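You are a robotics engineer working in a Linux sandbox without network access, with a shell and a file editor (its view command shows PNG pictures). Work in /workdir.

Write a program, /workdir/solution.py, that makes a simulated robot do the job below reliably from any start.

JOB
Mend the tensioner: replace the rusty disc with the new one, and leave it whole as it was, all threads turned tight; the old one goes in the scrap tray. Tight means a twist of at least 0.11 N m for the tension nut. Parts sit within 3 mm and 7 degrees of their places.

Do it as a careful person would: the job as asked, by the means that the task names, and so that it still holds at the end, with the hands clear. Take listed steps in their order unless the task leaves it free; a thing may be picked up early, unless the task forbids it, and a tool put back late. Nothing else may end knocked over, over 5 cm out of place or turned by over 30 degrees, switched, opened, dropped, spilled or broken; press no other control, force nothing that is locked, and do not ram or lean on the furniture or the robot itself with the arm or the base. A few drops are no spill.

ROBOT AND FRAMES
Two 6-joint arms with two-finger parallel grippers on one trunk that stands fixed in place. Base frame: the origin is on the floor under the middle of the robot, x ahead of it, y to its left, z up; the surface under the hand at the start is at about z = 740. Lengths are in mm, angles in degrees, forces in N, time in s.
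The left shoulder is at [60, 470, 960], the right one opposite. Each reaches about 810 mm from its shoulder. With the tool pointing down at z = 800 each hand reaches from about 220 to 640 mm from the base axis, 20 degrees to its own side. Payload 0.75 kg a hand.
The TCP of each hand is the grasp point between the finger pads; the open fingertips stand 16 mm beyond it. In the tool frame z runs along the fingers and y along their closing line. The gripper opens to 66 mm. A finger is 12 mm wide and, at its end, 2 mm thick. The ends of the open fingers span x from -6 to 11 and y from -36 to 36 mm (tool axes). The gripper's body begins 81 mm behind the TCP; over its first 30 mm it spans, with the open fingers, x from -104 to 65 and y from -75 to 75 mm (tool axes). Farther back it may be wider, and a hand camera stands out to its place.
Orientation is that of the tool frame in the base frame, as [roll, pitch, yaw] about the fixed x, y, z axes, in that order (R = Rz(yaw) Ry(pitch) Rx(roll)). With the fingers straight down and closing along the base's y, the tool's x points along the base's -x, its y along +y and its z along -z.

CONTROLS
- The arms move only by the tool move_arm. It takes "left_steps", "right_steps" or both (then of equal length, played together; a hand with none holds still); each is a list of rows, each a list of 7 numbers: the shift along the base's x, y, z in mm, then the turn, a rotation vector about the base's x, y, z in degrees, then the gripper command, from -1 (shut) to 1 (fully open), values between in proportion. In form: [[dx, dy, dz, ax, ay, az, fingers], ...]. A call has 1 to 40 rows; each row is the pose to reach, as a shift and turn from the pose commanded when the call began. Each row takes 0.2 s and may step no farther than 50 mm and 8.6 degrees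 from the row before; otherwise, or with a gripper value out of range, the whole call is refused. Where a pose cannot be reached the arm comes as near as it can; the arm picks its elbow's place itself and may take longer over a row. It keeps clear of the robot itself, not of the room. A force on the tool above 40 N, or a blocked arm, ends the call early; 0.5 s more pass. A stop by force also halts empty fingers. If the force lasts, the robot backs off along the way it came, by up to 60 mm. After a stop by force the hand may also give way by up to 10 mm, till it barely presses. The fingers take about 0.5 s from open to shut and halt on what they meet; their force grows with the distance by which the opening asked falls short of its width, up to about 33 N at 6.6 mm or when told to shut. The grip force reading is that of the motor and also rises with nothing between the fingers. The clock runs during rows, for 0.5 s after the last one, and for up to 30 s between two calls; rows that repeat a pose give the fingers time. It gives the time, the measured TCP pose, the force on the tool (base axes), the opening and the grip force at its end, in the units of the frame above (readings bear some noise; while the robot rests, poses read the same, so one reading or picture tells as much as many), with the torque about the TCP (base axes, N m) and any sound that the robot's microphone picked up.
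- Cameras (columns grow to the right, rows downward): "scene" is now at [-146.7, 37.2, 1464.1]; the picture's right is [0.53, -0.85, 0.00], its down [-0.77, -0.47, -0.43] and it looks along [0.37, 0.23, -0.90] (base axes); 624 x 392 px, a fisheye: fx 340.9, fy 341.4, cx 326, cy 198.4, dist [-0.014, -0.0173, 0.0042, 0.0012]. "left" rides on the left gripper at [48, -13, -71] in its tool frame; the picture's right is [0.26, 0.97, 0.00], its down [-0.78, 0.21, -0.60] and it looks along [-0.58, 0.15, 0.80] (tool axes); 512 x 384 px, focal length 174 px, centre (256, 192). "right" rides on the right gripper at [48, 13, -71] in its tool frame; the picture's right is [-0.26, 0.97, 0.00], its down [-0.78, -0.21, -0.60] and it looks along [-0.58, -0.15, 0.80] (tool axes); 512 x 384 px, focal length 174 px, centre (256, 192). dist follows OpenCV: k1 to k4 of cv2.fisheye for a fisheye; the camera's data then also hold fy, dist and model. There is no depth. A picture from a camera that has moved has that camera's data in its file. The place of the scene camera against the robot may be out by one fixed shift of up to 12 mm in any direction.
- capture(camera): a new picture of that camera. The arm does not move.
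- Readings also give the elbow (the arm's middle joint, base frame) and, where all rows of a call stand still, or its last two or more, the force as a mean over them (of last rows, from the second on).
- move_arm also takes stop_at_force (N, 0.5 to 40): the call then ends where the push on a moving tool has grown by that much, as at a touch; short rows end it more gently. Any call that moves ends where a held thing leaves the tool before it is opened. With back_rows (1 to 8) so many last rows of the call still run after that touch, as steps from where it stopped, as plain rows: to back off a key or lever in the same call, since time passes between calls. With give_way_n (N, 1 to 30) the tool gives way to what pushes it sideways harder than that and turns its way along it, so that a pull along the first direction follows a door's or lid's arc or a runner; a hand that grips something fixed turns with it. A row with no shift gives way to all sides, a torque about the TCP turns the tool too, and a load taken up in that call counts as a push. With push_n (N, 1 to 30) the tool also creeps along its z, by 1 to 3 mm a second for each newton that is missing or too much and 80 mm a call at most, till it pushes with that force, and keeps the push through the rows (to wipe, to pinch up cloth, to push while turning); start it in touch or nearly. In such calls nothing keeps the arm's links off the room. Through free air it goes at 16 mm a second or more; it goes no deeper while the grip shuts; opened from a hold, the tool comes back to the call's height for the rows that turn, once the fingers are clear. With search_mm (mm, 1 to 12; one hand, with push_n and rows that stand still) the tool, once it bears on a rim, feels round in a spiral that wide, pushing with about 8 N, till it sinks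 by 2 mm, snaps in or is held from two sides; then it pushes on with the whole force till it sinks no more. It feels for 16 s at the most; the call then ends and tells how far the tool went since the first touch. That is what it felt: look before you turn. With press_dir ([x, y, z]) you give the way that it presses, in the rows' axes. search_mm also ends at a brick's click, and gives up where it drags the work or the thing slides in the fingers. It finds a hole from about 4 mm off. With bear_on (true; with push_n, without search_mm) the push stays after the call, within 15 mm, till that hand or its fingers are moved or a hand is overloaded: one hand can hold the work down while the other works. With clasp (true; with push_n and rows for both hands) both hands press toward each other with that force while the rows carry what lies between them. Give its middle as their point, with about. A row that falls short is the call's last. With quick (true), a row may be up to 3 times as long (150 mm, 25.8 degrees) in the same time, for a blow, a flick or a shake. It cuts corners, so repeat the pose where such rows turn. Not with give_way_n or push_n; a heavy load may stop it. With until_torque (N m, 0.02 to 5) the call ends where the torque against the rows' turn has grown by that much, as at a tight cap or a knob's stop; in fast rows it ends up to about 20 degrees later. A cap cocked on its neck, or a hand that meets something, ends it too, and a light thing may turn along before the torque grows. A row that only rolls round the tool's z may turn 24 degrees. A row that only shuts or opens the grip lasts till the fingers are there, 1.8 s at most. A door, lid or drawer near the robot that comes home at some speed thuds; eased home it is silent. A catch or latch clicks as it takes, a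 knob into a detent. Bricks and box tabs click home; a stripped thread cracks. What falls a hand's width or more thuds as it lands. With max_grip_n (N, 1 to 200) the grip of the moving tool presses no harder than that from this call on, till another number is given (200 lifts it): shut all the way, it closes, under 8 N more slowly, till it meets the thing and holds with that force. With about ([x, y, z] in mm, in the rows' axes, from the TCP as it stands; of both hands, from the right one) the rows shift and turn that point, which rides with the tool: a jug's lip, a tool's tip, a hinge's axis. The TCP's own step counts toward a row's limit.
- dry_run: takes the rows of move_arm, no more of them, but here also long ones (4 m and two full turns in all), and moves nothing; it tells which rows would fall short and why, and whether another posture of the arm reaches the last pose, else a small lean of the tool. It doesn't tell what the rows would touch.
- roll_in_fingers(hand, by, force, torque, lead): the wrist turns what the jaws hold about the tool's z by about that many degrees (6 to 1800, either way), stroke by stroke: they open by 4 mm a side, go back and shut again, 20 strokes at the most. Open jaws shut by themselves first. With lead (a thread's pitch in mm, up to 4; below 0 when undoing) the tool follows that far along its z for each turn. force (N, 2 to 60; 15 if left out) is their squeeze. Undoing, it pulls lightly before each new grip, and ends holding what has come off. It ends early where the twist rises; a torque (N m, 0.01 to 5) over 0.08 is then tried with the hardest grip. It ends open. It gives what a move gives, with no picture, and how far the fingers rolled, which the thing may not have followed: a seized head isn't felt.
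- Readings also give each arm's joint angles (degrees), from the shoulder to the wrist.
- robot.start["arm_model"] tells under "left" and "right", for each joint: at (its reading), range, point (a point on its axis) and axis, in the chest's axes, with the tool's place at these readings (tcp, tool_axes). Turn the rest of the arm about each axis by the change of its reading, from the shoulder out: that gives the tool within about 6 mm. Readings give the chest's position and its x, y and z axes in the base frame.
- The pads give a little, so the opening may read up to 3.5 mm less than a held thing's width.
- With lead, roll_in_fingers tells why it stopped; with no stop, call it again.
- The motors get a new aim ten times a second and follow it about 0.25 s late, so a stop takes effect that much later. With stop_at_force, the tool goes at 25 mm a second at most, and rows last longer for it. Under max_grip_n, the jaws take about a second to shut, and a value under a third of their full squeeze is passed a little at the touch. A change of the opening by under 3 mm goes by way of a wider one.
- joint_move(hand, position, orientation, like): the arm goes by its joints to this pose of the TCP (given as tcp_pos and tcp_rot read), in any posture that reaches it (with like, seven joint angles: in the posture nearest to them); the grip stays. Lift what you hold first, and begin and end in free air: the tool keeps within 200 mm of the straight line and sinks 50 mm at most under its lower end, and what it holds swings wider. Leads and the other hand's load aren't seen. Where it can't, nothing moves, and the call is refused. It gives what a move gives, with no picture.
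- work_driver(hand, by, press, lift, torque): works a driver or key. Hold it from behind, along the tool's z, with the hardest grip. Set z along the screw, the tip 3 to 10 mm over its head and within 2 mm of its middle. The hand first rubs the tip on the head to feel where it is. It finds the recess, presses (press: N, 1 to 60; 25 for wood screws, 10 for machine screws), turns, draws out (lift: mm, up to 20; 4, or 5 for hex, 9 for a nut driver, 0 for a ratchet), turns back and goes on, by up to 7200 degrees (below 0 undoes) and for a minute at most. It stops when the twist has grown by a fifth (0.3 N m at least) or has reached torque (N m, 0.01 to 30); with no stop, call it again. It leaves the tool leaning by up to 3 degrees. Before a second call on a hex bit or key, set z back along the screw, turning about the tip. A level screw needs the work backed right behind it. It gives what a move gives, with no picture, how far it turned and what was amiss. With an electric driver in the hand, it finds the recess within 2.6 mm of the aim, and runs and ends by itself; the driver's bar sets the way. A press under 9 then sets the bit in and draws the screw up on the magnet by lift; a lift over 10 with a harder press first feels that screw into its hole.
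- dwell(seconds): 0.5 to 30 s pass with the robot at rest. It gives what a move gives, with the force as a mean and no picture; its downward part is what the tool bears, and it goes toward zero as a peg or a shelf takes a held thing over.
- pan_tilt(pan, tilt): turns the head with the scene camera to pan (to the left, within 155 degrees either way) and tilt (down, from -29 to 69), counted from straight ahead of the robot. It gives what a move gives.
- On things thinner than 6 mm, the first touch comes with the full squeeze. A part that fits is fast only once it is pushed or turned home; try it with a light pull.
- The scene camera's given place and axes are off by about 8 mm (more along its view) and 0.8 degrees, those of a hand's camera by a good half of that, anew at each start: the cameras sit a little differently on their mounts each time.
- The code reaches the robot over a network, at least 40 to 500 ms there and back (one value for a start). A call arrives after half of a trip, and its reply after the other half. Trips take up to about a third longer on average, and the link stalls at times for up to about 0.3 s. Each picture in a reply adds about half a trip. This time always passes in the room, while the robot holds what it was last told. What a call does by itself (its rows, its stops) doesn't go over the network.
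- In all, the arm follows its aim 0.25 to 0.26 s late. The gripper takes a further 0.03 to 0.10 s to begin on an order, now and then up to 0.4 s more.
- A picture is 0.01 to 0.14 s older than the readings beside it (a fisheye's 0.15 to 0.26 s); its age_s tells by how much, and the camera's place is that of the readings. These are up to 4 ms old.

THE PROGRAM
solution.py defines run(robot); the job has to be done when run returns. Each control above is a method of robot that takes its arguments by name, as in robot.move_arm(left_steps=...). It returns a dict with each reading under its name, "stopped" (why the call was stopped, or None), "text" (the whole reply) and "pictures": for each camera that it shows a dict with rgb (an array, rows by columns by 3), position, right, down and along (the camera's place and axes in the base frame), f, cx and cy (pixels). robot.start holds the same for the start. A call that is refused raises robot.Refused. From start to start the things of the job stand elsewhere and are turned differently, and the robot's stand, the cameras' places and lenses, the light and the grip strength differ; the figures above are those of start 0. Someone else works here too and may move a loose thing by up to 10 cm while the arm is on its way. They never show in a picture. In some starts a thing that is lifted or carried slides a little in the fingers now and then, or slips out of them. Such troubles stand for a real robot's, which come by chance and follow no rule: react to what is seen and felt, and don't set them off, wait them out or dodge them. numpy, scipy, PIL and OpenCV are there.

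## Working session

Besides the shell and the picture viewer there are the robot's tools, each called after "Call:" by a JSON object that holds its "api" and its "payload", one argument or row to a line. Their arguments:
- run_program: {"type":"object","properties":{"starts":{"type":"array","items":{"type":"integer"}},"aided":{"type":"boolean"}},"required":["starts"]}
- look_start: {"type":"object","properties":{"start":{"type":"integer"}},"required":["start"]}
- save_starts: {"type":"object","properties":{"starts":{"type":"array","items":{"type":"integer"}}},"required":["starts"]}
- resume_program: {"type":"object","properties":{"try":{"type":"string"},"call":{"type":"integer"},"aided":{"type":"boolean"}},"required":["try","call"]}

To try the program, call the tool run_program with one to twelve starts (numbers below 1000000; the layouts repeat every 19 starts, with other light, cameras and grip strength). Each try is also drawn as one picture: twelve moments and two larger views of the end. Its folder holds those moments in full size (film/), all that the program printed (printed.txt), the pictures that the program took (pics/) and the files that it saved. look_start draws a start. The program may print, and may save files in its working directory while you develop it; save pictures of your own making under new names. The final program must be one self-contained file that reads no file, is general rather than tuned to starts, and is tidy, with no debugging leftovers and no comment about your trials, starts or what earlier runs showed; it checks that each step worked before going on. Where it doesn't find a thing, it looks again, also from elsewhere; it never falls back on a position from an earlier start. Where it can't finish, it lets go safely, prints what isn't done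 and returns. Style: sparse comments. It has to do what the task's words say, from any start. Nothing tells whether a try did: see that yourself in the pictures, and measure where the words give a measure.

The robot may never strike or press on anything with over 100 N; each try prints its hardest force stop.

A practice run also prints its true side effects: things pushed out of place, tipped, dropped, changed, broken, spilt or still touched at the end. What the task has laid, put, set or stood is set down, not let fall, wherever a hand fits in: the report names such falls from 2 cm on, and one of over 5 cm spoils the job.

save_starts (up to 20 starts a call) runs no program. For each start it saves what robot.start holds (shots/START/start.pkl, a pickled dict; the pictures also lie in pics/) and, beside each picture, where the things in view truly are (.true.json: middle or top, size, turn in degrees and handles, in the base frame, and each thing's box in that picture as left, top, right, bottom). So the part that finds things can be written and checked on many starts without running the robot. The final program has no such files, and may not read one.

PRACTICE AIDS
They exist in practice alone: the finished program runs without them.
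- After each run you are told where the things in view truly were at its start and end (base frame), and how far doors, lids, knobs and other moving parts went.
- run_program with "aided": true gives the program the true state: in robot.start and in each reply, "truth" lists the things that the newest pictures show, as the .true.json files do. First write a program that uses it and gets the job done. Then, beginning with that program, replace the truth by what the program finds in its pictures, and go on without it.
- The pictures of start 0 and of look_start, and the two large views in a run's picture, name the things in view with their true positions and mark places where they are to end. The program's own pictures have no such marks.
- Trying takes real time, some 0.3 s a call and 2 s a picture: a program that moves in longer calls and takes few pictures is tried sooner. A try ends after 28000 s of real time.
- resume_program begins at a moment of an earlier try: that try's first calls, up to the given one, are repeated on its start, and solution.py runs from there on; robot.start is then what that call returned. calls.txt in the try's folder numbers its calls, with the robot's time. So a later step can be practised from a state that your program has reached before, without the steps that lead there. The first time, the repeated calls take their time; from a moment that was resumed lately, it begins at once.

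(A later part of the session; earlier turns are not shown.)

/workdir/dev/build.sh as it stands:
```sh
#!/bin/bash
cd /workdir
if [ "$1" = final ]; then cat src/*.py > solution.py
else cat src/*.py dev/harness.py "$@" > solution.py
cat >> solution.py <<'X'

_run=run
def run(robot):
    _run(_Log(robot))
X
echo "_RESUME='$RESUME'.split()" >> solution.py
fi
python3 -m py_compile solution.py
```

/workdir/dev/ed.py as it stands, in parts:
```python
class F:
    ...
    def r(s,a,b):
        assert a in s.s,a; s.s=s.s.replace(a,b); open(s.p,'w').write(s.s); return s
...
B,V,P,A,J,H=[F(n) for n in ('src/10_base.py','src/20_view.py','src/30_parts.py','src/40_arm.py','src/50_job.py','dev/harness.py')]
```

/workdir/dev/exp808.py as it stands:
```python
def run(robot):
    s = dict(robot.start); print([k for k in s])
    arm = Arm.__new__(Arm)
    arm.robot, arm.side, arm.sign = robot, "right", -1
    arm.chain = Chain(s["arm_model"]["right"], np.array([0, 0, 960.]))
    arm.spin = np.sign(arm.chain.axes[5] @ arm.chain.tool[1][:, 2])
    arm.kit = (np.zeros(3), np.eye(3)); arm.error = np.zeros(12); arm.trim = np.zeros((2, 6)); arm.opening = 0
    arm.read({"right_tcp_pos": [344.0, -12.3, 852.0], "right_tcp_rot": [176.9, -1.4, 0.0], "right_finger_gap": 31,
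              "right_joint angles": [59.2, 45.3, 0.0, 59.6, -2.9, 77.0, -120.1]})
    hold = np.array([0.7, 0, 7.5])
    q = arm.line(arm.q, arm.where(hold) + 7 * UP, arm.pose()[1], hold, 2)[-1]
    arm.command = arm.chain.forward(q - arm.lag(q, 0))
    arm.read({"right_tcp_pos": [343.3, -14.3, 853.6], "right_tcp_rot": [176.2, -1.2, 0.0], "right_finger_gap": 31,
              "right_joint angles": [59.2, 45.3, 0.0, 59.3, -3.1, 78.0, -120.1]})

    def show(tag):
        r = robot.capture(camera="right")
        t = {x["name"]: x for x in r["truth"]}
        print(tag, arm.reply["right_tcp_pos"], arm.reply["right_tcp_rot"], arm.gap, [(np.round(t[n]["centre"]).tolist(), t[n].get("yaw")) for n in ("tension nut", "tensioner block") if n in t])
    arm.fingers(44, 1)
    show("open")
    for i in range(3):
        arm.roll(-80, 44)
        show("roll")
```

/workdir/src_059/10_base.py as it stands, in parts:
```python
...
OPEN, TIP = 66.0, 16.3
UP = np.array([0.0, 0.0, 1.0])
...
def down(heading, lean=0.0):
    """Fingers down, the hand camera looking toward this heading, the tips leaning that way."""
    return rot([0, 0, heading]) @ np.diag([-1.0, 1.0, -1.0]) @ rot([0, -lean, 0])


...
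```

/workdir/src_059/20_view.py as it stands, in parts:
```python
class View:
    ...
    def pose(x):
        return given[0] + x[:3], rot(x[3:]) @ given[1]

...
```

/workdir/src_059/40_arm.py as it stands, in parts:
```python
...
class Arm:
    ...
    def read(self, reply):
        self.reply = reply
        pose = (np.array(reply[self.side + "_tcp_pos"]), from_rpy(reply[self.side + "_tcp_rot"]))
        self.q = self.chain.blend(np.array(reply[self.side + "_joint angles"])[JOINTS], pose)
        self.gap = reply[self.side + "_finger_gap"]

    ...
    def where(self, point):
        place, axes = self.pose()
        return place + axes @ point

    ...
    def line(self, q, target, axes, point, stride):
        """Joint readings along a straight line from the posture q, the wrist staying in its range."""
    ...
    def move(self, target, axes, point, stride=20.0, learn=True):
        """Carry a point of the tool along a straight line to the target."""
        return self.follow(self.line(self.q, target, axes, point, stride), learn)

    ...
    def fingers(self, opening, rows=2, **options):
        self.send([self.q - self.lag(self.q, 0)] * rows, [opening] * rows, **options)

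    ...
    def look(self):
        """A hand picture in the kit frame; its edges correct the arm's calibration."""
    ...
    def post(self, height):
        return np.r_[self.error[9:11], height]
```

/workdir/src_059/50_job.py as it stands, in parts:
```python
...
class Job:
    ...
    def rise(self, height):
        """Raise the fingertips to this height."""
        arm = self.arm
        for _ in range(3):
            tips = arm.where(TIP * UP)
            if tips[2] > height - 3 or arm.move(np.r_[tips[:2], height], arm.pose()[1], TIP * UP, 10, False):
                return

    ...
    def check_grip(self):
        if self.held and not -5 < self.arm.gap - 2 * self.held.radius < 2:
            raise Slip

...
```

Call:
{"api": "resume_program", "payload": {
  "try": "059_start808",
  "call": 44,
  "aided": true
}}

```text
start 808: the program ran to its end; ended at 121 s after 8 calls; force stops 0; side effects: none; picture: runs/066_start808/film.png
truly, at the start (base frame, mm): disc middle [260.0, 109.0, 753.0], turned 82.0 degrees; spring cup middle [340.0, -10.0, 814.0], turned -90.0 degrees; tension nut middle [340.0, -10.0, 843.0], turned -90.0 degrees; rusty disc middle [340.0, -10.0, 803.0], turned -90.0 degrees; scrap top [340.0, -145.0, 752.0], turned -90.0 degrees; tensioner block middle [340.0, -10.0, 795.0], turned -90.0 degrees; scrap tray middle [340.0, -145.0, 759.0], turned -90.0 degrees; service board middle [310.0, -10.0, 744.0], turned -90.0 degrees; embroidery hoop middle [504.0, 189.0, 744.0], turned -20.0 degrees; tensioner leaflet middle [630.0, -85.0, 873.0], turned -90.0 degrees
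truly, at the end (base frame, mm): disc middle [260.0, 109.0, 753.0], turned 82.0 degrees; spring cup middle [345.0, -18.0, 814.0], turned -104.0 degrees; tension spring middle [345.0, -18.0, 826.0], turned -104.0 degrees; tension nut middle [344.0, -18.0, 848.0], turned 177.0 degrees; rusty disc middle [344.0, -18.0, 803.0], turned -104.0 degrees; scrap top [340.0, -145.0, 752.0], turned -90.0 degrees; tensioner block middle [344.0, -18.0, 795.0], turned -103.0 degrees; service board middle [310.0, -10.0, 744.0], turned -90.0 degrees; scrap tray middle [340.0, -145.0, 759.0], turned -90.0 degrees; embroidery hoop middle [504.0, 189.0, 744.0], turned -20.0 degrees; lint roller middle [460.0, 410.0, 766.0], turned -85.0 degrees; tensioner leaflet middle [630.0, -85.0, 873.0], turned -90.0 degrees; sponge middle [550.0, 360.0, 756.0]; embroidery hoop middle [673.0, 202.0, 744.0], turned 40.0 degrees; folded fabric middle [670.0, 440.0, 748.0], turned -87.0 degrees
['stopped', 'text', 'time', 'left_tcp_pos', 'left_tcp_rot', 'left_force', 'left_moment', 'left_finger_gap', 'left_gripper_force', 'left_joint angles', 'left_elbow', 'right_tcp_pos', 'right_tcp_rot', 'right_force', 'right_moment', 'right_finger_gap', 'right_gripper_force', 'right_joint angles', 'right_elbow', 'chest position', 'chest axes', 'head pan, tilt', 'taken', 'truth', 'pictures', 'arm_model']
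open [342.8, -14.2, 853.1] [176.3, -1.2, 0.0] 45.0 [([340.0, -4.0, 849.0], 24.0), ([340.0, -4.0, 795.0], -89.0)]
roll [342.2, -14.0, 851.8] [-179.5, -3.8, -79.4] 44.8 [([346.0, -9.0, 848.0], -59.0), ([346.0, -9.0, 795.0], -97.0)]
roll [342.2, -13.7, 851.2] [-176.3, -0.2, -158.5] 44.1 [([346.0, -16.0, 848.0], -151.0), ([346.0, -16.0, 795.0], -102.0)]
roll [341.8, -14.1, 850.3] [-179.0, 3.6, 122.3] 44.4 [([344.0, -18.0, 848.0], 177.0), ([344.0, -18.0, 795.0], -103.0)]
```

```bash
cd /workdir && python3 - <<'E'
s=open('dev/exp808.py').read()
s=s.replace("; print([k for k in s])","")
s=s.replace("    q = arm.line(","    start, axes = arm.where(hold), arm.pose()[1]\n    q = arm.line(")
a=s.index("    arm.fingers(44, 1)")
open('dev/exp808_head.py','w').write(s[:a])
E
cat src/10_base.py src/20_view.py src/30_parts.py src/40_arm.py dev/exp808_head.py > solution.py; cat >> solution.py <<'E'
    arm.move(start, axes, hold, 2, False)
    show("down")
    arm.fingers(44, 1)
    show("open")
    arm.fingers(0, 3, max_grip_n=11)
    show("shut")
    arm.fingers(44, 1)
    show("open")
    arm.move(arm.where(hold) + 5 * UP, axes, hold, 2, False)
    show("up")
    arm.move(arm.where(hold) + 5 * UP, axes, hold, 2, False)
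    show("up")
    arm.fingers(52, 1)
    show("open")
E
```

```text
(no output)
```

Call:
{"api": "resume_program", "payload": {
  "try": "059_start808",
  "call": 44,
  "aided": true
}}

```text
start 808: the program ran to its end; ended at 128 s after 14 calls; force stops 0; side effects: none; picture: runs/067_start808/film.png
truly, at the start (base frame, mm): disc middle [260.0, 109.0, 753.0], turned 82.0 degrees; spring cup middle [340.0, -10.0, 814.0], turned -90.0 degrees; tension nut middle [340.0, -10.0, 843.0], turned -90.0 degrees; rusty disc middle [340.0, -10.0, 803.0], turned -90.0 degrees; scrap top [340.0, -145.0, 752.0], turned -90.0 degrees; tensioner block middle [340.0, -10.0, 795.0], turned -90.0 degrees; scrap tray middle [340.0, -145.0, 759.0], turned -90.0 degrees; service board middle [310.0, -10.0, 744.0], turned -90.0 degrees; embroidery hoop middle [504.0, 189.0, 744.0], turned -20.0 degrees; tensioner leaflet middle [630.0, -85.0, 873.0], turned -90.0 degrees
truly, at the end (base frame, mm): disc middle [260.0, 109.0, 753.0], turned 82.0 degrees; spring cup middle [340.0, -11.0, 814.0], turned -89.0 degrees; tension spring middle [340.0, -11.0, 826.0], turned -89.0 degrees; tension nut middle [340.0, -10.0, 848.0], turned 23.0 degrees; rusty disc middle [340.0, -11.0, 803.0], turned -89.0 degrees; scrap top [340.0, -145.0, 752.0], turned -90.0 degrees; tensioner block middle [340.0, -10.0, 795.0], turned -89.0 degrees; service board middle [310.0, -10.0, 744.0], turned -90.0 degrees; scrap tray middle [340.0, -145.0, 759.0], turned -90.0 degrees; embroidery hoop middle [504.0, 189.0, 744.0], turned -20.0 degrees; lint roller middle [460.0, 410.0, 766.0], turned -85.0 degrees; tensioner leaflet middle [630.0, -85.0, 873.0], turned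 -90.0 degrees; sponge middle [550.0, 360.0, 756.0]; embroidery hoop middle [673.0, 202.0, 744.0], turned 40.0 degrees; folded fabric middle [670.0, 440.0, 748.0], turned -87.0 degrees
down [343.4, -12.2, 851.6] [176.9, -1.4, 0.0] 30.0 [([340.0, -10.0, 848.0], 23.0), ([340.0, -10.0, 795.0], -89.0)]
open [343.1, -12.6, 851.7] [176.8, -1.3, 0.0] 43.8 [([340.0, -10.0, 848.0], 23.0), ([340.0, -10.0, 795.0], -89.0)]
shut [342.9, -12.5, 851.4] [176.9, -1.3, 0.0] 29.6 [([340.0, -10.0, 848.0], 23.0), ([340.0, -10.0, 795.0], -89.0)]
open [342.7, -12.9, 851.8] [176.8, -1.3, 0.0] 43.6 [([340.0, -10.0, 848.0], 23.0), ([340.0, -10.0, 795.0], -89.0)]
up [342.6, -13.3, 855.2] [176.8, -1.5, 0.0] 43.6 [([340.0, -10.0, 848.0], 23.0), ([340.0, -10.0, 795.0], -89.0)]
up [342.4, -12.8, 860.0] [177.0, -1.4, -0.1] 43.6 [([340.0, -10.0, 848.0], 23.0), ([340.0, -10.0, 795.0], -89.0)]
open [342.3, -13.1, 860.2] [176.9, -1.4, -0.1] 51.5 [([340.0, -10.0, 848.0], 23.0), ([340.0, -10.0, 795.0], -89.0)]
```

```bash
cd /workdir && python3 - <<'E'
exec(open('dev/ed.py').read())
A.r('''    def roll(self, by''','''    def let_go(self):
        self.fingers(self.opening or min(OPEN, self.gap + 12))

    def roll(self, by''')
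J.r('''    def check_grip(self):
        if self.held and not -5 < self.arm.gap - 2 * self.held.radius < 2:
''','''    def check_grip(self, part=None):
        part = part or self.held
        if part and not self.arm.opening and not -5 < self.arm.gap - 2 * part.radius < 2:
''')
J.r('''        arm, nut = self.arm, self.nut
        view = arm.look()
        guesses''','''        arm, nut = self.arm, self.nut
        self.check_grip(nut)
        view = arm.look()
        guesses''')
J.r('''        """Pull lightly: a free nut comes along, on a caught one the fingers slide."""''',
    '''        """Pull lightly: a free nut comes along; on a caught one the fingers slide, and go back down."""''')
J.r('''        start = arm.where(nut.hold)
        for _ in range(3):''','''        go_back = partial(arm.move, arm.where(nut.hold), arm.pose()[1], nut.hold, 2, False)
        for _ in range(3):''')
J.r('''                arm.move(arm.post(start[2]), arm.pose()[1], nut.hold, 2, False)
''','''                go_back()
''')
J.r('''                break
        return False

    def unscrew''','''                break
        go_back()
        return False

    def unscrew''')
J.r('''                self.arm.fingers(2 * part.radius + 12)
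                self.rise(865)''','''                self.arm.let_go()
                self.rise(865)''')
J.r('''                self.arm.fingers(max(self.arm.opening, min(OPEN, self.arm.gap + 12)))
''','''                self.arm.let_go()
''')
E
diff -r src_059 src; grep -n "check_grip" dev/harness.py; sed -n 85,116p src/50_job.py; dev/build.sh
```

```text
diff -r src_059/40_arm.py src/40_arm.py
240a241,243
>     def let_go(self):
>         self.fingers(self.opening or min(OPEN, self.gap + 12))
> 
diff -r src_059/50_job.py src/50_job.py
280,281c280,282
<     def check_grip(self):
<         if self.held and not -5 < self.arm.gap - 2 * self.held.radius < 2:
---
>     def check_grip(self, part=None):
>         part = part or self.held
>         if part and not self.arm.opening and not -5 < self.arm.gap - 2 * part.radius < 2:
500a502
>         self.check_grip(nut)
531c533
<         """Pull lightly: a free nut comes along, on a caught one the fingers slide."""
---
>         """Pull lightly: a free nut comes along; on a caught one the fingers slide, and go back down."""
534c536
<         start = arm.where(nut.hold)
---
>         go_back = partial(arm.move, arm.where(nut.hold), arm.pose()[1], nut.hold, 2, False)
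542c544
<                 arm.move(arm.post(start[2]), arm.pose()[1], nut.hold, 2, False)
---
>                 go_back()
545a548
>         go_back()
633c636
<                 self.arm.fingers(2 * part.radius + 12)
---
>                 self.arm.let_go()
656c659
<                 self.arm.fingers(max(self.arm.opening, min(OPEN, self.arm.gap + 12)))
---
>                 self.arm.let_go()
    def travel(self, target, axes, point):
        """Go up, across and down to the target, as low as is clear."""
        arm, target = self.arm, np.array(target, float)
        points = hand_points(arm.gap)
        if self.held:
            points = np.vstack([points, self.held_points()])
        things = self.things()
        for _ in range(3):
            place, start = arm.where(point), arm.pose()[1]
            if norm(place - target) < 5 and norm(rotvec(axes @ start.T)) < 8:
                return
            for height in max(place[2], target[2]) + np.arange(0, 150, 10):
                rise = arm.line(arm.q, np.r_[place[:2], height], start, point, 15)
                across = arm.line(rise[-1], np.r_[target[:2], height], axes, point, 22)
                if all(room(at + points @ turned.T, things) > 9 for at, turned in map(arm.pose, across)):
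                    break
            arrived = arm.follow(rise + rise[-1:] * 2 + across + across[-1:] * 2
                                 + arm.line(across[-1], target, axes, point, 15))
            self.check_grip()
            if arrived:
                return
        raise Trouble(f"the {arm.side} arm is blocked")

    def rise(self, height):
        """Raise the fingertips to this height."""
        arm = self.arm
        for _ in range(3):
            tips = arm.where(TIP * UP)
            if tips[2] > height - 3 or arm.move(np.r_[tips[:2], height], arm.pose()[1], TIP * UP, 10, False):
                return

    def use(self, arm):
```

Call:
{"api": "run_program", "payload": {
  "starts": [808,803,807,722,723,725,727,730,734,736,739,740],
  "aided": true
}}

```text
start 808: the program ran to its end; ended at 711 s after 339 calls; force stops 0; side effects: none; picture: runs/068_start808/film.png
truly, at the start (base frame, mm): disc middle [260.0, 109.0, 753.0], turned 82.0 degrees; spring cup middle [340.0, -10.0, 814.0], turned -90.0 degrees; tension nut middle [340.0, -10.0, 843.0], turned -90.0 degrees; rusty disc middle [340.0, -10.0, 803.0], turned -90.0 degrees; scrap top [340.0, -145.0, 752.0], turned -90.0 degrees; tensioner block middle [340.0, -10.0, 795.0], turned -90.0 degrees; scrap tray middle [340.0, -145.0, 759.0], turned -90.0 degrees; service board middle [310.0, -10.0, 744.0], turned -90.0 degrees; embroidery hoop middle [504.0, 189.0, 744.0], turned -20.0 degrees; tensioner leaflet middle [630.0, -85.0, 873.0], turned -90.0 degrees
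truly, at the end (base frame, mm): disc middle [336.0, -15.0, 803.0], turned 67.0 degrees; spring cup middle [336.0, -14.0, 814.0], turned -90.0 degrees; tension nut middle [335.0, -14.0, 843.0], turned -134.0 degrees; rusty disc middle [340.0, -143.0, 757.0], turned -78.0 degrees; scrap top [340.0, -144.0, 752.0], turned -90.0 degrees; lint roller middle [460.0, 410.0, 766.0], turned -85.0 degrees; sponge middle [550.0, 360.0, 756.0]; scrap tray middle [340.0, -144.0, 759.0], turned -90.0 degrees; embroidery hoop middle [504.0, 189.0, 744.0], turned -20.0 degrees; linen square middle [593.0, -523.0, 753.0], its own corners [[459.0, -390.0, 753.0], [467.0, -647.0, 759.0], [710.0, -648.0, 753.0], [704.0, -392.0, 759.0]], 100% lying open; wool pressing mat middle [590.0, -520.0, 746.0], turned -90.0 degrees; folded fabric middle [670.0, 440.0, 748.0], turned -87.0 degrees
The tensioner is mended, its nut tight at 0.20 N m, the rusty disc in the tray.

start 803: the program ran to its end; ended at 620 s after 336 calls; force stops 2, the hardest at 40 N; side effects: none; picture: runs/068_start803/film.png
truly, at the start (base frame, mm): disc middle [406.0, 158.0, 753.0], turned -179.0 degrees; tension nut middle [490.0, 90.0, 843.0], turned -90.0 degrees; scrap top [490.0, -45.0, 752.0], turned -90.0 degrees; scrap tray middle [490.0, -45.0, 759.0], turned -90.0 degrees; tensioner block middle [490.0, 90.0, 795.0], turned -90.0 degrees; service board middle [460.0, 90.0, 744.0], turned -90.0 degrees
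truly, at the end (base frame, mm): disc middle [489.0, 93.0, 803.0], turned -119.0 degrees; spring cup middle [489.0, 93.0, 814.0], turned -92.0 degrees; tension nut middle [489.0, 93.0, 843.0], turned 118.0 degrees; rusty disc middle [493.0, -48.0, 757.0], turned -106.0 degrees; scrap top [490.0, -45.0, 752.0], turned -90.0 degrees; lint roller middle [610.0, 510.0, 766.0], turned -85.0 degrees; tensioner block middle [489.0, 93.0, 795.0], turned -90.0 degrees; service board middle [460.0, 90.0, 744.0], turned -90.0 degrees; embroidery hoop middle [654.0, 288.0, 744.0], turned -20.0 degrees
The tensioner is mended, its nut tight at 0.18 N m, the rusty disc in the tray.

start 807: the program ran to its end; ended at 667 s after 363 calls; force stops 1, the hardest at 40 N; side effects: none; picture: runs/068_start807/film.png
truly, at the start (base frame, mm): disc middle [345.0, 97.0, 753.0], turned 2.0 degrees; spring cup middle [440.0, -10.0, 814.0], turned -90.0 degrees; tension spring middle [440.0, -10.0, 826.0], turned -90.0 degrees; tension nut middle [440.0, -10.0, 843.0], turned -90.0 degrees; rusty disc middle [440.0, -10.0, 803.0], turned -90.0 degrees; scrap top [440.0, -145.0, 752.0], turned -90.0 degrees; tensioner block middle [440.0, -10.0, 795.0], turned -90.0 degrees; service board middle [410.0, -10.0, 744.0], turned -90.0 degrees; scrap tray middle [440.0, -145.0, 759.0], turned -90.0 degrees; embroidery hoop middle [604.0, 189.0, 744.0], turned -20.0 degrees; lint roller middle [560.0, 410.0, 766.0], turned -85.0 degrees; sponge middle [650.0, 360.0, 756.0]
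truly, at the end (base frame, mm): disc middle [424.0, -29.0, 803.0], turned -12.0 degrees; spring cup middle [424.0, -29.0, 814.0], turned -92.0 degrees; tension spring middle [424.0, -29.0, 826.0], turned -41.0 degrees; tension nut middle [424.0, -29.0, 843.0], turned -58.0 degrees; rusty disc middle [442.0, -143.0, 757.0], turned -90.0 degrees; scrap top [440.0, -145.0, 752.0], turned -90.0 degrees; lint roller middle [560.0, 410.0, 766.0], turned -85.0 degrees; scrap tray middle [440.0, -145.0, 759.0], turned -90.0 degrees; sponge middle [650.0, 360.0, 756.0]; embroidery hoop middle [604.0, 189.0, 744.0], turned -20.0 degrees
The tensioner is mended, its nut tight at 0.20 N m, the rusty disc in the tray.

start 722: the program ran to its end; ended at 581 s after 334 calls; force stops 0; side effects: none; picture: runs/068_start722/film.png
truly, at the start (base frame, mm): disc middle [288.0, 174.0, 753.0], turned 158.0 degrees; spring cup middle [340.0, -10.0, 814.0], turned -90.0 degrees; tension spring middle [340.0, -10.0, 826.0], turned -90.0 degrees; tension nut middle [340.0, -10.0, 843.0], turned -90.0 degrees; rusty disc middle [340.0, -10.0, 803.0], turned -90.0 degrees; scrap top [340.0, -145.0, 752.0], turned -90.0 degrees; scrap tray middle [340.0, -145.0, 759.0], turned -90.0 degrees; tensioner block middle [340.0, -10.0, 795.0], turned -90.0 degrees; service board middle [310.0, -10.0, 744.0], turned -90.0 degrees; tensioner leaflet middle [630.0, -85.0, 873.0], turned -90.0 degrees; embroidery hoop middle [504.0, 189.0, 744.0], turned -20.0 degrees
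truly, at the end (base frame, mm): disc middle [338.0, -17.0, 803.0], turned -140.0 degrees; spring cup middle [339.0, -17.0, 814.0], turned -92.0 degrees; tension nut middle [338.0, -17.0, 843.0], turned -139.0 degrees; rusty disc middle [338.0, -146.0, 757.0], turned -78.0 degrees; scrap top [339.0, -146.0, 752.0], turned -90.0 degrees; lint roller middle [460.0, 410.0, 766.0], turned -85.0 degrees; sponge middle [550.0, 360.0, 756.0]; scrap tray middle [339.0, -146.0, 759.0], turned -90.0 degrees; embroidery hoop middle [504.0, 189.0, 744.0], turned -20.0 degrees; linen square middle [593.0, -523.0, 753.0], its own corners [[459.0, -390.0, 753.0], [467.0, -647.0, 759.0], [710.0, -648.0, 753.0], [704.0, -392.0, 759.0]], 100% lying open; wool pressing mat middle [590.0, -520.0, 746.0], turned -90.0 degrees; folded fabric middle [670.0, 440.0, 748.0], turned -87.0 degrees
The tensioner is mended, its nut tight at 0.21 N m, the rusty disc in the tray.

start 723: the program ran to its end; ended at 553 s after 309 calls; force stops 0; side effects: none; picture: runs/068_start723/film.png
truly, at the start (base frame, mm): disc middle [212.0, -50.0, 753.0], turned 152.0 degrees; spring cup middle [290.0, -110.0, 814.0], turned -90.0 degrees; tension spring middle [290.0, -110.0, 826.0], turned -90.0 degrees; tension nut middle [290.0, -110.0, 843.0], turned -90.0 degrees; rusty disc middle [290.0, -110.0, 803.0], turned -90.0 degrees; scrap top [290.0, -245.0, 752.0], turned -90.0 degrees; tensioner block middle [290.0, -110.0, 795.0], turned -90.0 degrees; service board middle [260.0, -110.0, 744.0], turned -90.0 degrees; embroidery hoop middle [454.0, 89.0, 744.0], turned -20.0 degrees; scrap tray middle [290.0, -245.0, 759.0], turned -90.0 degrees; tensioner leaflet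 middle [580.0, -185.0, 873.0], turned -90.0 degrees; lint roller middle [410.0, 310.0, 766.0], turned -85.0 degrees; sponge middle [500.0, 260.0, 756.0]; embroidery hoop middle [623.0, 102.0, 744.0], turned 40.0 degrees; linen square middle [543.0, -623.0, 753.0], its own corners [[409.0, -490.0, 753.0], [417.0, -747.0, 759.0], [660.0, -748.0, 753.0], [654.0, -492.0, 759.0]], 100% lying open; wool pressing mat middle [540.0, -620.0, 746.0], turned -90.0 degrees
truly, at the end (base frame, mm): disc middle [288.0, -112.0, 803.0], turned 27.0 degrees; spring cup middle [288.0, -112.0, 814.0], turned -133.0 degrees; tension nut middle [289.0, -112.0, 843.0], turned -136.0 degrees; rusty disc middle [290.0, -244.0, 757.0], turned -103.0 degrees; scrap top [289.0, -245.0, 752.0], turned -90.0 degrees; lint roller middle [410.0, 310.0, 766.0], turned -85.0 degrees; scrap tray middle [289.0, -245.0, 759.0], turned -90.0 degrees; sponge middle [500.0, 260.0, 756.0]; tensioner leaflet middle [580.0, -185.0, 873.0], turned -90.0 degrees; tensioner block middle [289.0, -112.0, 795.0], turned -92.0 degrees; service board middle [260.0, -110.0, 744.0], turned -90.0 degrees; folded fabric middle [620.0, 340.0, 748.0], turned -87.0 degrees; linen square middle [543.0, -623.0, 753.0], its own corners [[409.0, -490.0, 753.0], [417.0, -747.0, 759.0], [660.0, -748.0, 753.0], [654.0, -492.0, 759.0]], 100% lying open; wool pressing mat middle [540.0, -620.0, 746.0], turned -90.0 degrees; embroidery hoop middle [454.0, 89.0, 744.0], turned -20.0 degrees
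The tensioner is mended, its nut tight at 0.22 N m, the rusty disc in the tray.

start 725: the program ran to its end; ended at 662 s after 351 calls; force stops 0; side effects: none; picture: runs/068_start725/film.png
truly, at the start (base frame, mm): disc middle [345.0, 151.0, 753.0], turned 102.0 degrees; spring cup middle [390.0, -10.0, 814.0], turned -90.0 degrees; tension spring middle [390.0, -10.0, 826.0], turned -90.0 degrees; tension nut middle [390.0, -10.0, 843.0], turned -90.0 degrees; rusty disc middle [390.0, -10.0, 803.0], turned -90.0 degrees; scrap top [390.0, -145.0, 752.0], turned -90.0 degrees; tensioner block middle [390.0, -10.0, 795.0], turned -90.0 degrees; scrap tray middle [390.0, -145.0, 759.0], turned -90.0 degrees; service board middle [360.0, -10.0, 744.0], turned -90.0 degrees; embroidery hoop middle [554.0, 189.0, 744.0], turned -20.0 degrees; lint roller middle [510.0, 410.0, 766.0], turned -85.0 degrees; sponge middle [600.0, 360.0, 756.0]
truly, at the end (base frame, mm): disc middle [386.0, -16.0, 803.0], turned 75.0 degrees; spring cup middle [385.0, -16.0, 814.0], turned -82.0 degrees; tension spring middle [386.0, -16.0, 826.0], turned -72.0 degrees; tension nut middle [386.0, -16.0, 843.0], turned -134.0 degrees; rusty disc middle [390.0, -147.0, 757.0], turned -70.0 degrees; scrap top [389.0, -145.0, 752.0], turned -90.0 degrees; lint roller middle [510.0, 410.0, 766.0], turned -85.0 degrees; scrap tray middle [389.0, -145.0, 759.0], turned -90.0 degrees; sponge middle [600.0, 360.0, 756.0]; embroidery hoop middle [554.0, 189.0, 744.0], turned -20.0 degrees; linen square middle [643.0, -523.0, 753.0], its own corners [[509.0, -390.0, 753.0], [517.0, -647.0, 759.0], [760.0, -648.0, 753.0], [754.0, -392.0, 759.0]], 100% lying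 open; wool pressing mat middle [640.0, -520.0, 746.0], turned -90.0 degrees
The tensioner is mended, its nut tight at 0.19 N m, the rusty disc in the tray.

start 727: the program ran to its end; ended at 651 s after 358 calls; force stops 2, the hardest at 40 N; side effects: none; picture: runs/068_start727/film.png
truly, at the start (base frame, mm): disc middle [406.0, 158.0, 753.0], turned -179.0 degrees; spring cup middle [490.0, 90.0, 814.0], turned -90.0 degrees; tension spring middle [490.0, 90.0, 826.0], turned -90.0 degrees; tension nut middle [490.0, 90.0, 843.0], turned -90.0 degrees; rusty disc middle [490.0, 90.0, 803.0], turned -90.0 degrees; scrap top [490.0, -45.0, 752.0], turned -90.0 degrees; scrap tray middle [490.0, -45.0, 759.0], turned -90.0 degrees; tensioner block middle [490.0, 90.0, 795.0], turned -90.0 degrees; service board middle [460.0, 90.0, 744.0], turned -90.0 degrees; embroidery hoop middle [654.0, 288.0, 744.0], turned -20.0 degrees; lint roller middle [610.0, 510.0, 766.0], turned -85.0 degrees
truly, at the end (base frame, mm): disc middle [487.0, 93.0, 803.0], turned 109.0 degrees; spring cup middle [486.0, 93.0, 814.0], turned -93.0 degrees; tension nut middle [486.0, 93.0, 843.0], turned -43.0 degrees; rusty disc middle [493.0, -47.0, 757.0], turned -96.0 degrees; scrap top [490.0, -45.0, 752.0], turned -90.0 degrees; lint roller middle [610.0, 510.0, 766.0], turned -85.0 degrees; tensioner block middle [486.0, 93.0, 795.0], turned -92.0 degrees; service board middle [460.0, 90.0, 744.0], turned -90.0 degrees; embroidery hoop middle [654.0, 288.0, 744.0], turned -20.0 degrees
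The tensioner is mended, its nut tight at 0.17 N m, the rusty disc in the tray.

start 730: the program ran to its end; ended at 647 s after 352 calls; force stops 0; side effects: none; picture: runs/068_start730/film.png
truly, at the start (base frame, mm): disc middle [407.0, 135.0, 751.0], turned 40.0 degrees; spring cup middle [340.0, -60.0, 814.0], turned -90.0 degrees; tension spring middle [340.0, -60.0, 826.0], turned -90.0 degrees; tension nut middle [340.0, -60.0, 843.0], turned -90.0 degrees; rusty disc middle [340.0, -60.0, 803.0], turned -90.0 degrees; scrap top [340.0, -195.0, 752.0], turned -90.0 degrees; scrap tray middle [340.0, -195.0, 759.0], turned -90.0 degrees; tensioner block middle [340.0, -60.0, 795.0], turned -90.0 degrees; service board middle [310.0, -60.0, 744.0], turned -90.0 degrees; embroidery hoop middle [504.0, 139.0, 744.0], turned -20.0 degrees; tensioner leaflet middle [630.0, -135.0, 873.0], turned -90.0 degrees; lint roller middle [460.0, 360.0, 766.0], turned -85.0 degrees; sponge middle [550.0, 310.0, 756.0]
truly, at the end (base frame, mm): disc middle [337.0, -64.0, 803.0], turned 20.0 degrees; spring cup middle [337.0, -64.0, 814.0], turned -87.0 degrees; tension spring middle [337.0, -65.0, 826.0], turned -92.0 degrees; tension nut middle [337.0, -64.0, 843.0], turned -164.0 degrees; rusty disc middle [338.0, -196.0, 757.0], turned -99.0 degrees; scrap top [339.0, -195.0, 752.0], turned -90.0 degrees; lint roller middle [460.0, 360.0, 766.0], turned -85.0 degrees; scrap tray middle [339.0, -195.0, 759.0], turned -90.0 degrees; sponge middle [550.0, 310.0, 756.0]; linen square middle [593.0, -573.0, 753.0], its own corners [[459.0, -440.0, 753.0], [467.0, -697.0, 759.0], [710.0, -698.0, 753.0], [704.0, -442.0, 759.0]], 100%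 lying open; wool pressing mat middle [590.0, -570.0, 746.0], turned -90.0 degrees; embroidery hoop middle [504.0, 139.0, 744.0], turned -20.0 degrees; tensioner block middle [337.0, -64.0, 795.0], turned -88.0 degrees; folded fabric middle [670.0, 390.0, 748.0], turned -87.0 degrees; service board middle [309.0, -60.0, 744.0], turned -90.0 degrees; tensioner leaflet middle [630.0, -135.0, 873.0], turned -90.0 degrees
The tensioner is mended, its nut tight at 0.19 N m, the rusty disc in the tray.

start 734: the program ran to its end; ended at 786 s after 363 calls; force stops 0; side effects: none; picture: runs/068_start734/film.png
truly, at the start (base frame, mm): disc middle [304.0, 107.0, 753.0], turned 150.0 degrees; spring cup middle [390.0, -10.0, 814.0], turned -90.0 degrees; tension nut middle [390.0, -10.0, 843.0], turned -90.0 degrees; rusty disc middle [390.0, -10.0, 803.0], turned -90.0 degrees; scrap top [390.0, -145.0, 752.0], turned -90.0 degrees; scrap tray middle [390.0, -145.0, 759.0], turned -90.0 degrees; tensioner block middle [390.0, -10.0, 795.0], turned -90.0 degrees; service board middle [360.0, -10.0, 744.0], turned -90.0 degrees; embroidery hoop middle [554.0, 189.0, 744.0], turned -20.0 degrees
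truly, at the end (base frame, mm): disc middle [387.0, -14.0, 803.0], turned -179.0 degrees; spring cup middle [387.0, -13.0, 814.0], turned -72.0 degrees; tension nut middle [386.0, -14.0, 843.0], turned 170.0 degrees; rusty disc middle [390.0, -145.0, 757.0], turned -100.0 degrees; scrap top [390.0, -145.0, 752.0], turned -90.0 degrees; lint roller middle [510.0, 410.0, 766.0], turned -85.0 degrees; scrap tray middle [390.0, -145.0, 759.0], turned -90.0 degrees; sponge middle [600.0, 360.0, 756.0]; embroidery hoop middle [554.0, 189.0, 744.0], turned -20.0 degrees; linen square middle [643.0, -523.0, 753.0], its own corners [[509.0, -390.0, 753.0], [517.0, -647.0, 759.0], [760.0, -648.0, 753.0], [754.0, -392.0, 759.0]], 100% lying open; wool pressing mat middle [640.0, -520.0, 746.0], turned -90.0 degrees
The tensioner is mended, its nut tight at 0.20 N m, the rusty disc in the tray.

start 736: the program ran to its end; ended at 647 s after 349 calls; force stops 0; side effects: none; picture: runs/068_start736/film.png
truly, at the start (base frame, mm): disc middle [439.0, 95.0, 753.0], turned -29.0 degrees; spring cup middle [390.0, -10.0, 814.0], turned -90.0 degrees; tension spring middle [390.0, -10.0, 826.0], turned -90.0 degrees; tension nut middle [390.0, -10.0, 843.0], turned -90.0 degrees; rusty disc middle [390.0, -10.0, 803.0], turned -90.0 degrees; scrap top [390.0, -145.0, 752.0], turned -90.0 degrees; tensioner block middle [390.0, -10.0, 795.0], turned -90.0 degrees; service board middle [360.0, -10.0, 744.0], turned -90.0 degrees; embroidery hoop middle [554.0, 189.0, 744.0], turned -20.0 degrees; scrap tray middle [390.0, -145.0, 759.0], turned -90.0 degrees; lint roller middle [510.0, 410.0, 766.0], turned -85.0 degrees; sponge middle [600.0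, 360.0, 756.0]; tensioner leaflet middle [680.0, -85.0, 873.0], turned -90.0 degrees; embroidery hoop middle [723.0, 202.0, 744.0], turned 40.0 degrees
truly, at the end (base frame, mm): disc middle [390.0, -10.0, 803.0], turned -93.0 degrees; spring cup middle [390.0, -10.0, 814.0], turned -94.0 degrees; tension spring middle [390.0, -10.0, 826.0], turned -97.0 degrees; tension nut middle [389.0, -10.0, 843.0], turned -129.0 degrees; rusty disc middle [395.0, -146.0, 757.0], turned -81.0 degrees; scrap top [396.0, -147.0, 752.0], turned -90.0 degrees; lint roller middle [510.0, 410.0, 766.0], turned -85.0 degrees; scrap tray middle [396.0, -147.0, 759.0], turned -90.0 degrees; sponge middle [600.0, 360.0, 756.0]; embroidery hoop middle [554.0, 189.0, 744.0], turned -20.0 degrees; linen square middle [643.0, -523.0, 753.0], its own corners [[509.0, -390.0, 753.0], [517.0, -647.0, 759.0], [760.0, -648.0, 753.0], [754.0, -392.0, 759.0]], 100% lying open; wool pressing mat middle [640.0, -520.0, 746.0], turned -90.0 degrees
The tensioner is mended, its nut tight at 0.23 N m, the rusty disc in the tray.

start 739: the program ran to its end; ended at 776 s after 397 calls; force stops 0; side effects: none; picture: runs/068_start739/film.png
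truly, at the start (base frame, mm): disc middle [484.0, 123.0, 753.0], turned 60.0 degrees; spring cup middle [490.0, -60.0, 814.0], turned -90.0 degrees; tension nut middle [490.0, -60.0, 843.0], turned -90.0 degrees; rusty disc middle [490.0, -60.0, 803.0], turned -90.0 degrees; scrap top [490.0, -195.0, 752.0], turned -90.0 degrees; scrap tray middle [490.0, -195.0, 759.0], turned -90.0 degrees; tensioner block middle [490.0, -60.0, 795.0], turned -90.0 degrees; service board middle [460.0, -60.0, 744.0], turned -90.0 degrees; embroidery hoop middle [654.0, 138.0, 744.0], turned -20.0 degrees; lint roller middle [610.0, 360.0, 766.0], turned -85.0 degrees; sponge middle [700.0, 310.0, 756.0]
truly, at the end (base frame, mm): disc middle [467.0, -80.0, 803.0], turned 35.0 degrees; spring cup middle [467.0, -79.0, 814.0], turned -105.0 degrees; tension spring middle [467.0, -79.0, 826.0], turned -93.0 degrees; tension nut middle [467.0, -80.0, 843.0], turned -7.0 degrees; rusty disc middle [490.0, -195.0, 757.0], turned -81.0 degrees; scrap top [491.0, -195.0, 752.0], turned -90.0 degrees; scrap tray middle [491.0, -195.0, 759.0], turned -90.0 degrees; lint roller middle [610.0, 360.0, 766.0], turned -85.0 degrees; tensioner block middle [467.0, -80.0, 795.0], turned -91.0 degrees
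The tensioner is mended, its nut tight at 0.21 N m, the rusty disc in the tray.

start 740: the program ran to its end; ended at 583 s after 318 calls; force stops 0; side effects: none; picture: runs/068_start740/film.png
truly, at the start (base frame, mm): disc middle [320.0, 272.0, 753.0], turned -90.0 degrees; spring cup middle [390.0, 90.0, 814.0], turned -90.0 degrees; tension spring middle [390.0, 90.0, 826.0], turned -90.0 degrees; tension nut middle [390.0, 90.0, 843.0], turned -90.0 degrees; rusty disc middle [390.0, 90.0, 803.0], turned -90.0 degrees; scrap top [390.0, -45.0, 752.0], turned -90.0 degrees; scrap tray middle [390.0, -45.0, 759.0], turned -90.0 degrees; lint roller middle [510.0, 510.0, 766.0], turned -85.0 degrees; embroidery hoop middle [554.0, 289.0, 744.0], turned -20.0 degrees; tensioner block middle [390.0, 90.0, 795.0], turned -90.0 degrees; service board middle [360.0, 90.0, 744.0], turned -90.0 degrees; sponge middle [600.0, 460.0, 756.0]; tensioner leaflet middle [680.0, 15.0, 873.0], turned -90.0 degrees; embroidery hoop middle [723.0, 303.0, 744.0], turned 40.0 degrees
truly, at the end (base frame, mm): disc middle [389.0, 92.0, 803.0], turned -106.0 degrees; spring cup middle [389.0, 91.0, 814.0], turned -64.0 degrees; tension nut middle [389.0, 91.0, 843.0], turned -130.0 degrees; rusty disc middle [389.0, -45.0, 757.0], turned -99.0 degrees; scrap top [390.0, -45.0, 752.0], turned -90.0 degrees; lint roller middle [510.0, 510.0, 766.0], turned -85.0 degrees; embroidery hoop middle [554.0, 289.0, 744.0], turned -20.0 degrees; sponge middle [600.0, 460.0, 756.0]; tensioner block middle [389.0, 91.0, 795.0], turned -91.0 degrees; linen square middle [643.0, -423.0, 753.0], its own corners [[509.0, -290.0, 753.0], [517.0, -547.0, 759.0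], [760.0, -548.0, 753.0], [754.0, -292.0, 759.0]], 100% lying open; service board middle [360.0, 90.0, 744.0], turned -90.0 degrees; wool pressing mat middle [640.0, -420.0, 746.0], turned -90.0 degrees
The tensioner is mended, its nut tight at 0.20 N m, the rusty disc in the tray.
```

```bash
cd /workdir; ls runs/068_start803; cat dev/sum.sh; for s in 803 807 727; do echo == $s; grep -n -B3 -A2 -i "stop" runs/068_start$s/dbg.txt | cut -c1-230 | head -16; done
```

```text
calls.txt
dbg.txt
film
film.png
log.pkl
pics
printed.txt
solution.py
views.pkl
#!/bin/bash
# sum.sh 021 : one line of steps per run
for d in /workdir/runs/$1*; do echo -n "$(basename $d): "; grep -E '>>|##|stopped|sound|REFUSED' $d/dbg.txt | python3 -c "
import sys,re
o=[]
for l in sys.stdin:
    n=re.match(r'\[(\d+)',l)[1]; l=l.replace('tension nut','N').replace('tension spring','S').replace('spring cup','C').replace('rusty disc','R').replace('new disc','D'); w=l.split()
    if w[2]=='>>':
        if w[3] not in('set_down','unscrew','finish'): o.append(w[3].replace('pull_','').replace('put_','').replace('_down','')+(''.join(w[4:5]) if w[3] not in('slide_down','start_thread','tighten') else '')+n)
    elif w[2]=='##': o.append('##SLIP:'+w[5]+n)
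    else: o.append('!'+' '.join(l.split('):')[-1].split()[:4])+'@'+n)
print(*o)"; done
== 803
126-[124 250s] look left 26/4.999999999985503 tcp [  -1.22 -135.24  859.33] shift [-0.37  0.14 -0.26] tilt [ 17.22 -20.26] gap 32.3 block [-0.37  0.57  0.46] (array([ -1.,   0., 795.]), -90.0, 0)
127-[124 250s] == in_hand rusty disc [ 3.11  0.23 12.19] off 1.2 err [ 0.8 -0.3  1.1] tilt 26/28 0.00
128-[124 250s] >> set_down rusty disc
129:[125 253s]   ! move_arm stopped in row 7 (left hand): the force on the tool passed its limit at 40 N (the readings are from after the stop); the commanded pose is now the measured one ['stops so far: 1, the hardest at 40 N', '
130-[125 253s]    mv l 11 tcp [  -3.3 -133.4  853.8] err [-2.   0.3 69.4] dq [ -0.15   4.81   5.2    0.28 -10.29  -0.47] miss [ 0.13 -5.01 -3.9  -0.08  9.72  0.46] F [-12.8, 13.2, -3.2] g 32.3
131:[126 254s]   ! joint_move None ['stops so far: 1, the hardest at 40 N']
132:[127 258s]   ! move_arm None ['stops so far: 1, the hardest at 40 N']
133-[127 258s]    mv l 11 tcp [  -2.  -132.2  784. ] err [-0.7  1.5 -0.3] dq [-0.13  5.01  3.9   0.08 -9.72 -0.46] miss [-0.04 -0.19  0.33  0.    0.22  0.04] F [1.3, -3.0, -2.1] g 32.3
134:[128 260s]   ! move_arm None ['stops so far: 1, the hardest at 40 N']
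135-[128 260s]    mv l 5 tcp [  -0.2 -134.5  777.7] err [ 1.1 -0.7  2.3] dq [ 0.04  1.09 -0.34 -0.   -1.1  -0.04] miss [-0.04  0.08 -0.6   0.02  0.4   0.13] F [1.4, -1.8, -2.0] g 32.3
136:[129 261s]   ! move_arm None ['stops so far: 1, the hardest at 40 N']
137:[130 263s]   ! move_arm None ['stops so far: 1, the hardest at 40 N']
138-[130 263s]    mv l 4 tcp [   0.5 -135.3  811.7] err [ 0.6 -1.1  3.2] dq [ 0.   -2.84 -0.42  0.01  3.25 -0.01] miss [-0.   -0.2  -0.11  0.09 -0.07 -0.  ] F [15.7, -18.9, 0.2] g 46.4
139-[131 263s] look left 19/0.0 tcp [   0.53 -135.33  811.71] shift [0. 0. 0.] tilt [ 17.54 -20.87] gap 46.4 block [-0.37  0.57  0.46] (array([ -1.,   0., 795.]), -90.0, 0)
140-[131 263s] == see rusty disc True err [-0.7  0.4  1. ] tilt 0/0 0.84
141-[131 263s] >> pick new disc
== 807
206-[196 381s] >> slide_down spring cup
207-[197 383s]    mv r 3 tcp [ -9.4 -10.  847.2] err [-0.3  0.3  1.7] dq [-0.03  0.83 -0.26  0.   -0.56 -0.03] miss [ 0.03 -0.   -0.32  0.02  0.35  0.03] F [-12.9, -16.7, -1.8] g 24.9
208-[198 385s]    mv r 7 tcp [ -9.7 -11.  832.5] err [-0.6 -0.7  1.3] dq [-0.04  0.7   1.7   0.   -2.41 -0.05] miss [ 0.   -0.16  0.07 -0.    0.28  0.07] F [-11.0, -13.7, -1.6] g 24.9
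209:[199 388s]   ! move_arm stopped in row 6 (right hand): the force on the tool passed its limit at 40 N (the readings are from after the stop); the commanded pose is now the measured one ['stops so far: 1, the hardest at 40 N', 
210-[199 388s]    mv r 3 tcp [ -9.2 -10.3 829.2] err [-0.2 -0.1  3.1] dq [-0.    0.71 -0.15  0.   -0.56 -0.01] miss [ 0.01 -0.13 -0.34 -0.01  0.55 -0.03] F [0.9, 1.9, 0.9] g 24.9
211:[200 388s]   ! joint_move None ['stops so far: 1, the hardest at 40 N']
212:[201 390s]   ! move_arm None ['stops so far: 1, the hardest at 40 N']
213-[201 390s]    mv r 2 tcp [ -9.5 -10.2 828.5] err [-0.5  0.   2.4] dq [-0.01  0.24  0.12  0.   -0.37 -0.01] miss [ 0.04 -0.34  0.19  0.01  0.07  0.02] F [0.9, 0.7, -0.6] g 24.9
214:[202 392s]   ! move_arm None ['stops so far: 1, the hardest at 40 N']
215-[202 392s]    mv r 1 tcp [ -8.8 -10.1 828. ] err [0.2 0.2 1.9] dq [-0.04  0.23  0.01 -0.   -0.24 -0.04] miss [-0.04  0.12 -0.61  0.09  0.57 -0.05] F [19.3, 22.6, 5.6] g 24.9
216:[203 393s]   ! move_arm None ['stops so far: 1, the hardest at 40 N']
217:[204 395s]   ! move_arm None ['stops so far: 1, the hardest at 40 N']
218-[204 395s]    mv r 4 tcp [ -8.6  -9.  871.7] err [1.1 1.8 4.4] dq [-0.   -2.81 -2.02 -0.    3.95  0.02] miss [ 0.03  0.17 -1.17  0.    0.58  0.01] F [2.0, 2.0, 0.3] g 37.8
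219-[205 395s] look right 150/52.9999999995097 tcp [ -8.74  -9.11 871.69] shift [-0.16 -0.07 -0.02] tilt [0.32 0.82] gap 37.8 block [-11.93 -13.56   0.66] (array([-12., -13., 795.]), -89.0, 0)
220-[205 395s] == on_post spring cup True err [-0.9 -0.6 -0.2] tilt 0/0 (array([-11., -13., 814.]), -90.0, 0) 0.00
221-[205 395s] >> pick tension spring
== 727
119-[121 244s]    mv l 4 tcp [  0.8  -0.8 817.9] err [-0.6  0.9  2.1] dq [ 0.05  4.07  4.29  0.16 -7.11 -0.13] miss [-0.04 -0.67  0.9   0.05 -0.37 -0.01] F [-16.6, 15.5, -3.6] g 46.1
120-[122 246s]    mv l 1 tcp [  1.6  -1.6 816.4] err [ 0.2 -0.   0.6] dq [ 0.02  0.21  0.    0.   -0.43  0.  ] miss [-0.01 -0.03 -0.06 -0.    0.06  0.01] F [-8.1, 6.9, -2.5] g 46.1
121-[124 250s]    mv l 6 tcp [  2.   -2.4 838.1] err [ 0.4 -0.7 -0.7] dq [ 0.05 -1.24 -1.83 -0.    3.07  0.06] miss [ 0.04  0.66 -1.16 -0.04  0.75  0.01] F [-13.3, 11.2, -3.9] g 32.3
122:[125 253s]   ! move_arm stopped in row 9 (left hand): the held thing left the tool; the commanded pose is now the measured one ['stopped in row 9 (left hand): the held thing left the tool; the commanded pose is now the measure
123-[125 253s]    mv l 6 tcp [  2.4  -2.3 867.6] err [ 0.9 -0.6  7.6] dq [-0.02 -1.11 -2.06 -0.    3.17 -0.01] miss [ 0.01 -0.31 -0.85 -0.06  0.77  0.23] F [-23.7, 21.0, -4.4] g 0.0
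124-[125 253s] ## SLIP in pull_off rusty disc check_grip gap 0.0 [(array([ -1.,   1., 803.]), -97.0, 0)]
--
167-[161 317s]    mv l 1 tcp [  1.9  -1.9 859.6] err [ 0.2  0.2 -1.2] dq [ 0.09  0.1   0.56 -0.01 -0.64  0.19] miss [-0.03  0.26 -0.27  0.    0.16 -0.01] F [-7.2, 5.0, -1.8] g 32.5
168-[162 319s]    mv l 4 tcp [  1.8  -2.5 857.7] err [ 0.2 -0.5  3.4] dq [ 0.03  0.14  0.73  0.   -0.88  0.03] miss [-0.    0.4  -1.43  0.07  1.24 -0.02] F [-30.1, 26.0, -4.0] g 32.5
169-[163 321s]    mv l 3 tcp [  4.6  -3.  859.6] err [ 2.9 -0.9  6.4] dq [-0.02 -0.05  0.94  0.   -0.89 -0.02] miss [-0.12  0.16 -1.53 -0.02  0.78  0.01] F [-7.2, 6.8, -0.5] g 32.5
170:[164 323s]   ! move_arm stopped in row 4 (left hand): the force on the tool passed its limit at 40 N (the readings are from after the stop); the commanded pose is now the measured one ['stops so far: 1, the hardest at 40 N', '
171-[164 323s]    mv l 4 tcp [  5.9  -3.4 866.7] err [ 1.5 -0.5 -4.2] dq [ 0.02 -1.84  1.43 -0.05 -0.62 -0.11] miss [-0.02  1.   -1.14 -0.12  0.35  0.11] F [11.2, -10.9, 4.7] g 32.5
172:[165 324s]   ! joint_move None ['stops so far: 1, the hardest at 40 N']
173:[166 326s]   ! move_arm None ['stops so far: 1, the hardest at 40 N']
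174-[166 326s]    mv l 7 tcp [ -0.8  -0.5 867.6] err [-2.3  1.5 -3.2] dq [ 0.14 -0.97  1.07  0.12  0.5   0.01] miss [ 0.02 -0.41  1.4   0.07 -0.53  0.11] F [-7.7, 6.9, -4.4] g 32.5
175-[167 326s] look left 136/35.99999999969479 tcp [ -0.83  -0.47 867.72] shift [-0.04  0.02  0.13] tilt [ 0.25 -0.29] gap 32.5 block [-0.58  0.1   0.59] (array([ -1.,   0., 795.]), -90.0, 0)
```

```bash
cd /workdir && dev/sum.sh 068 | grep -o -E "^[0-9]+_start[0-9]+|##SLIP[^ ]*|![^@]*@[0-9]+" | tr '\n' ' ' | cut -c1-900; echo; dev/build.sh final && wc -l solution.py && awk 'length>120' solution.py | wc -l && grep -n -E "truth|pickle|imwrite|open\(" solution.py; python3 -m pyflakes solution.py 2>&1 | head -3; cp solution.py solution_069.py; rm -rf src_069; cp -r src src_069
```

```text
068_start722 068_start723 068_start725 068_start727 !the held thing left@125 ##SLIP:pull_off125 !the force on the@164 !the force on the@201 068_start730 068_start734 068_start736 068_start739 068_start740 068_start803 !the force on the@125 !the force on the@175 068_start807 !the force on the@199 068_start808 

1547 solution.py
0
python3.13: No module named pyflakes
```

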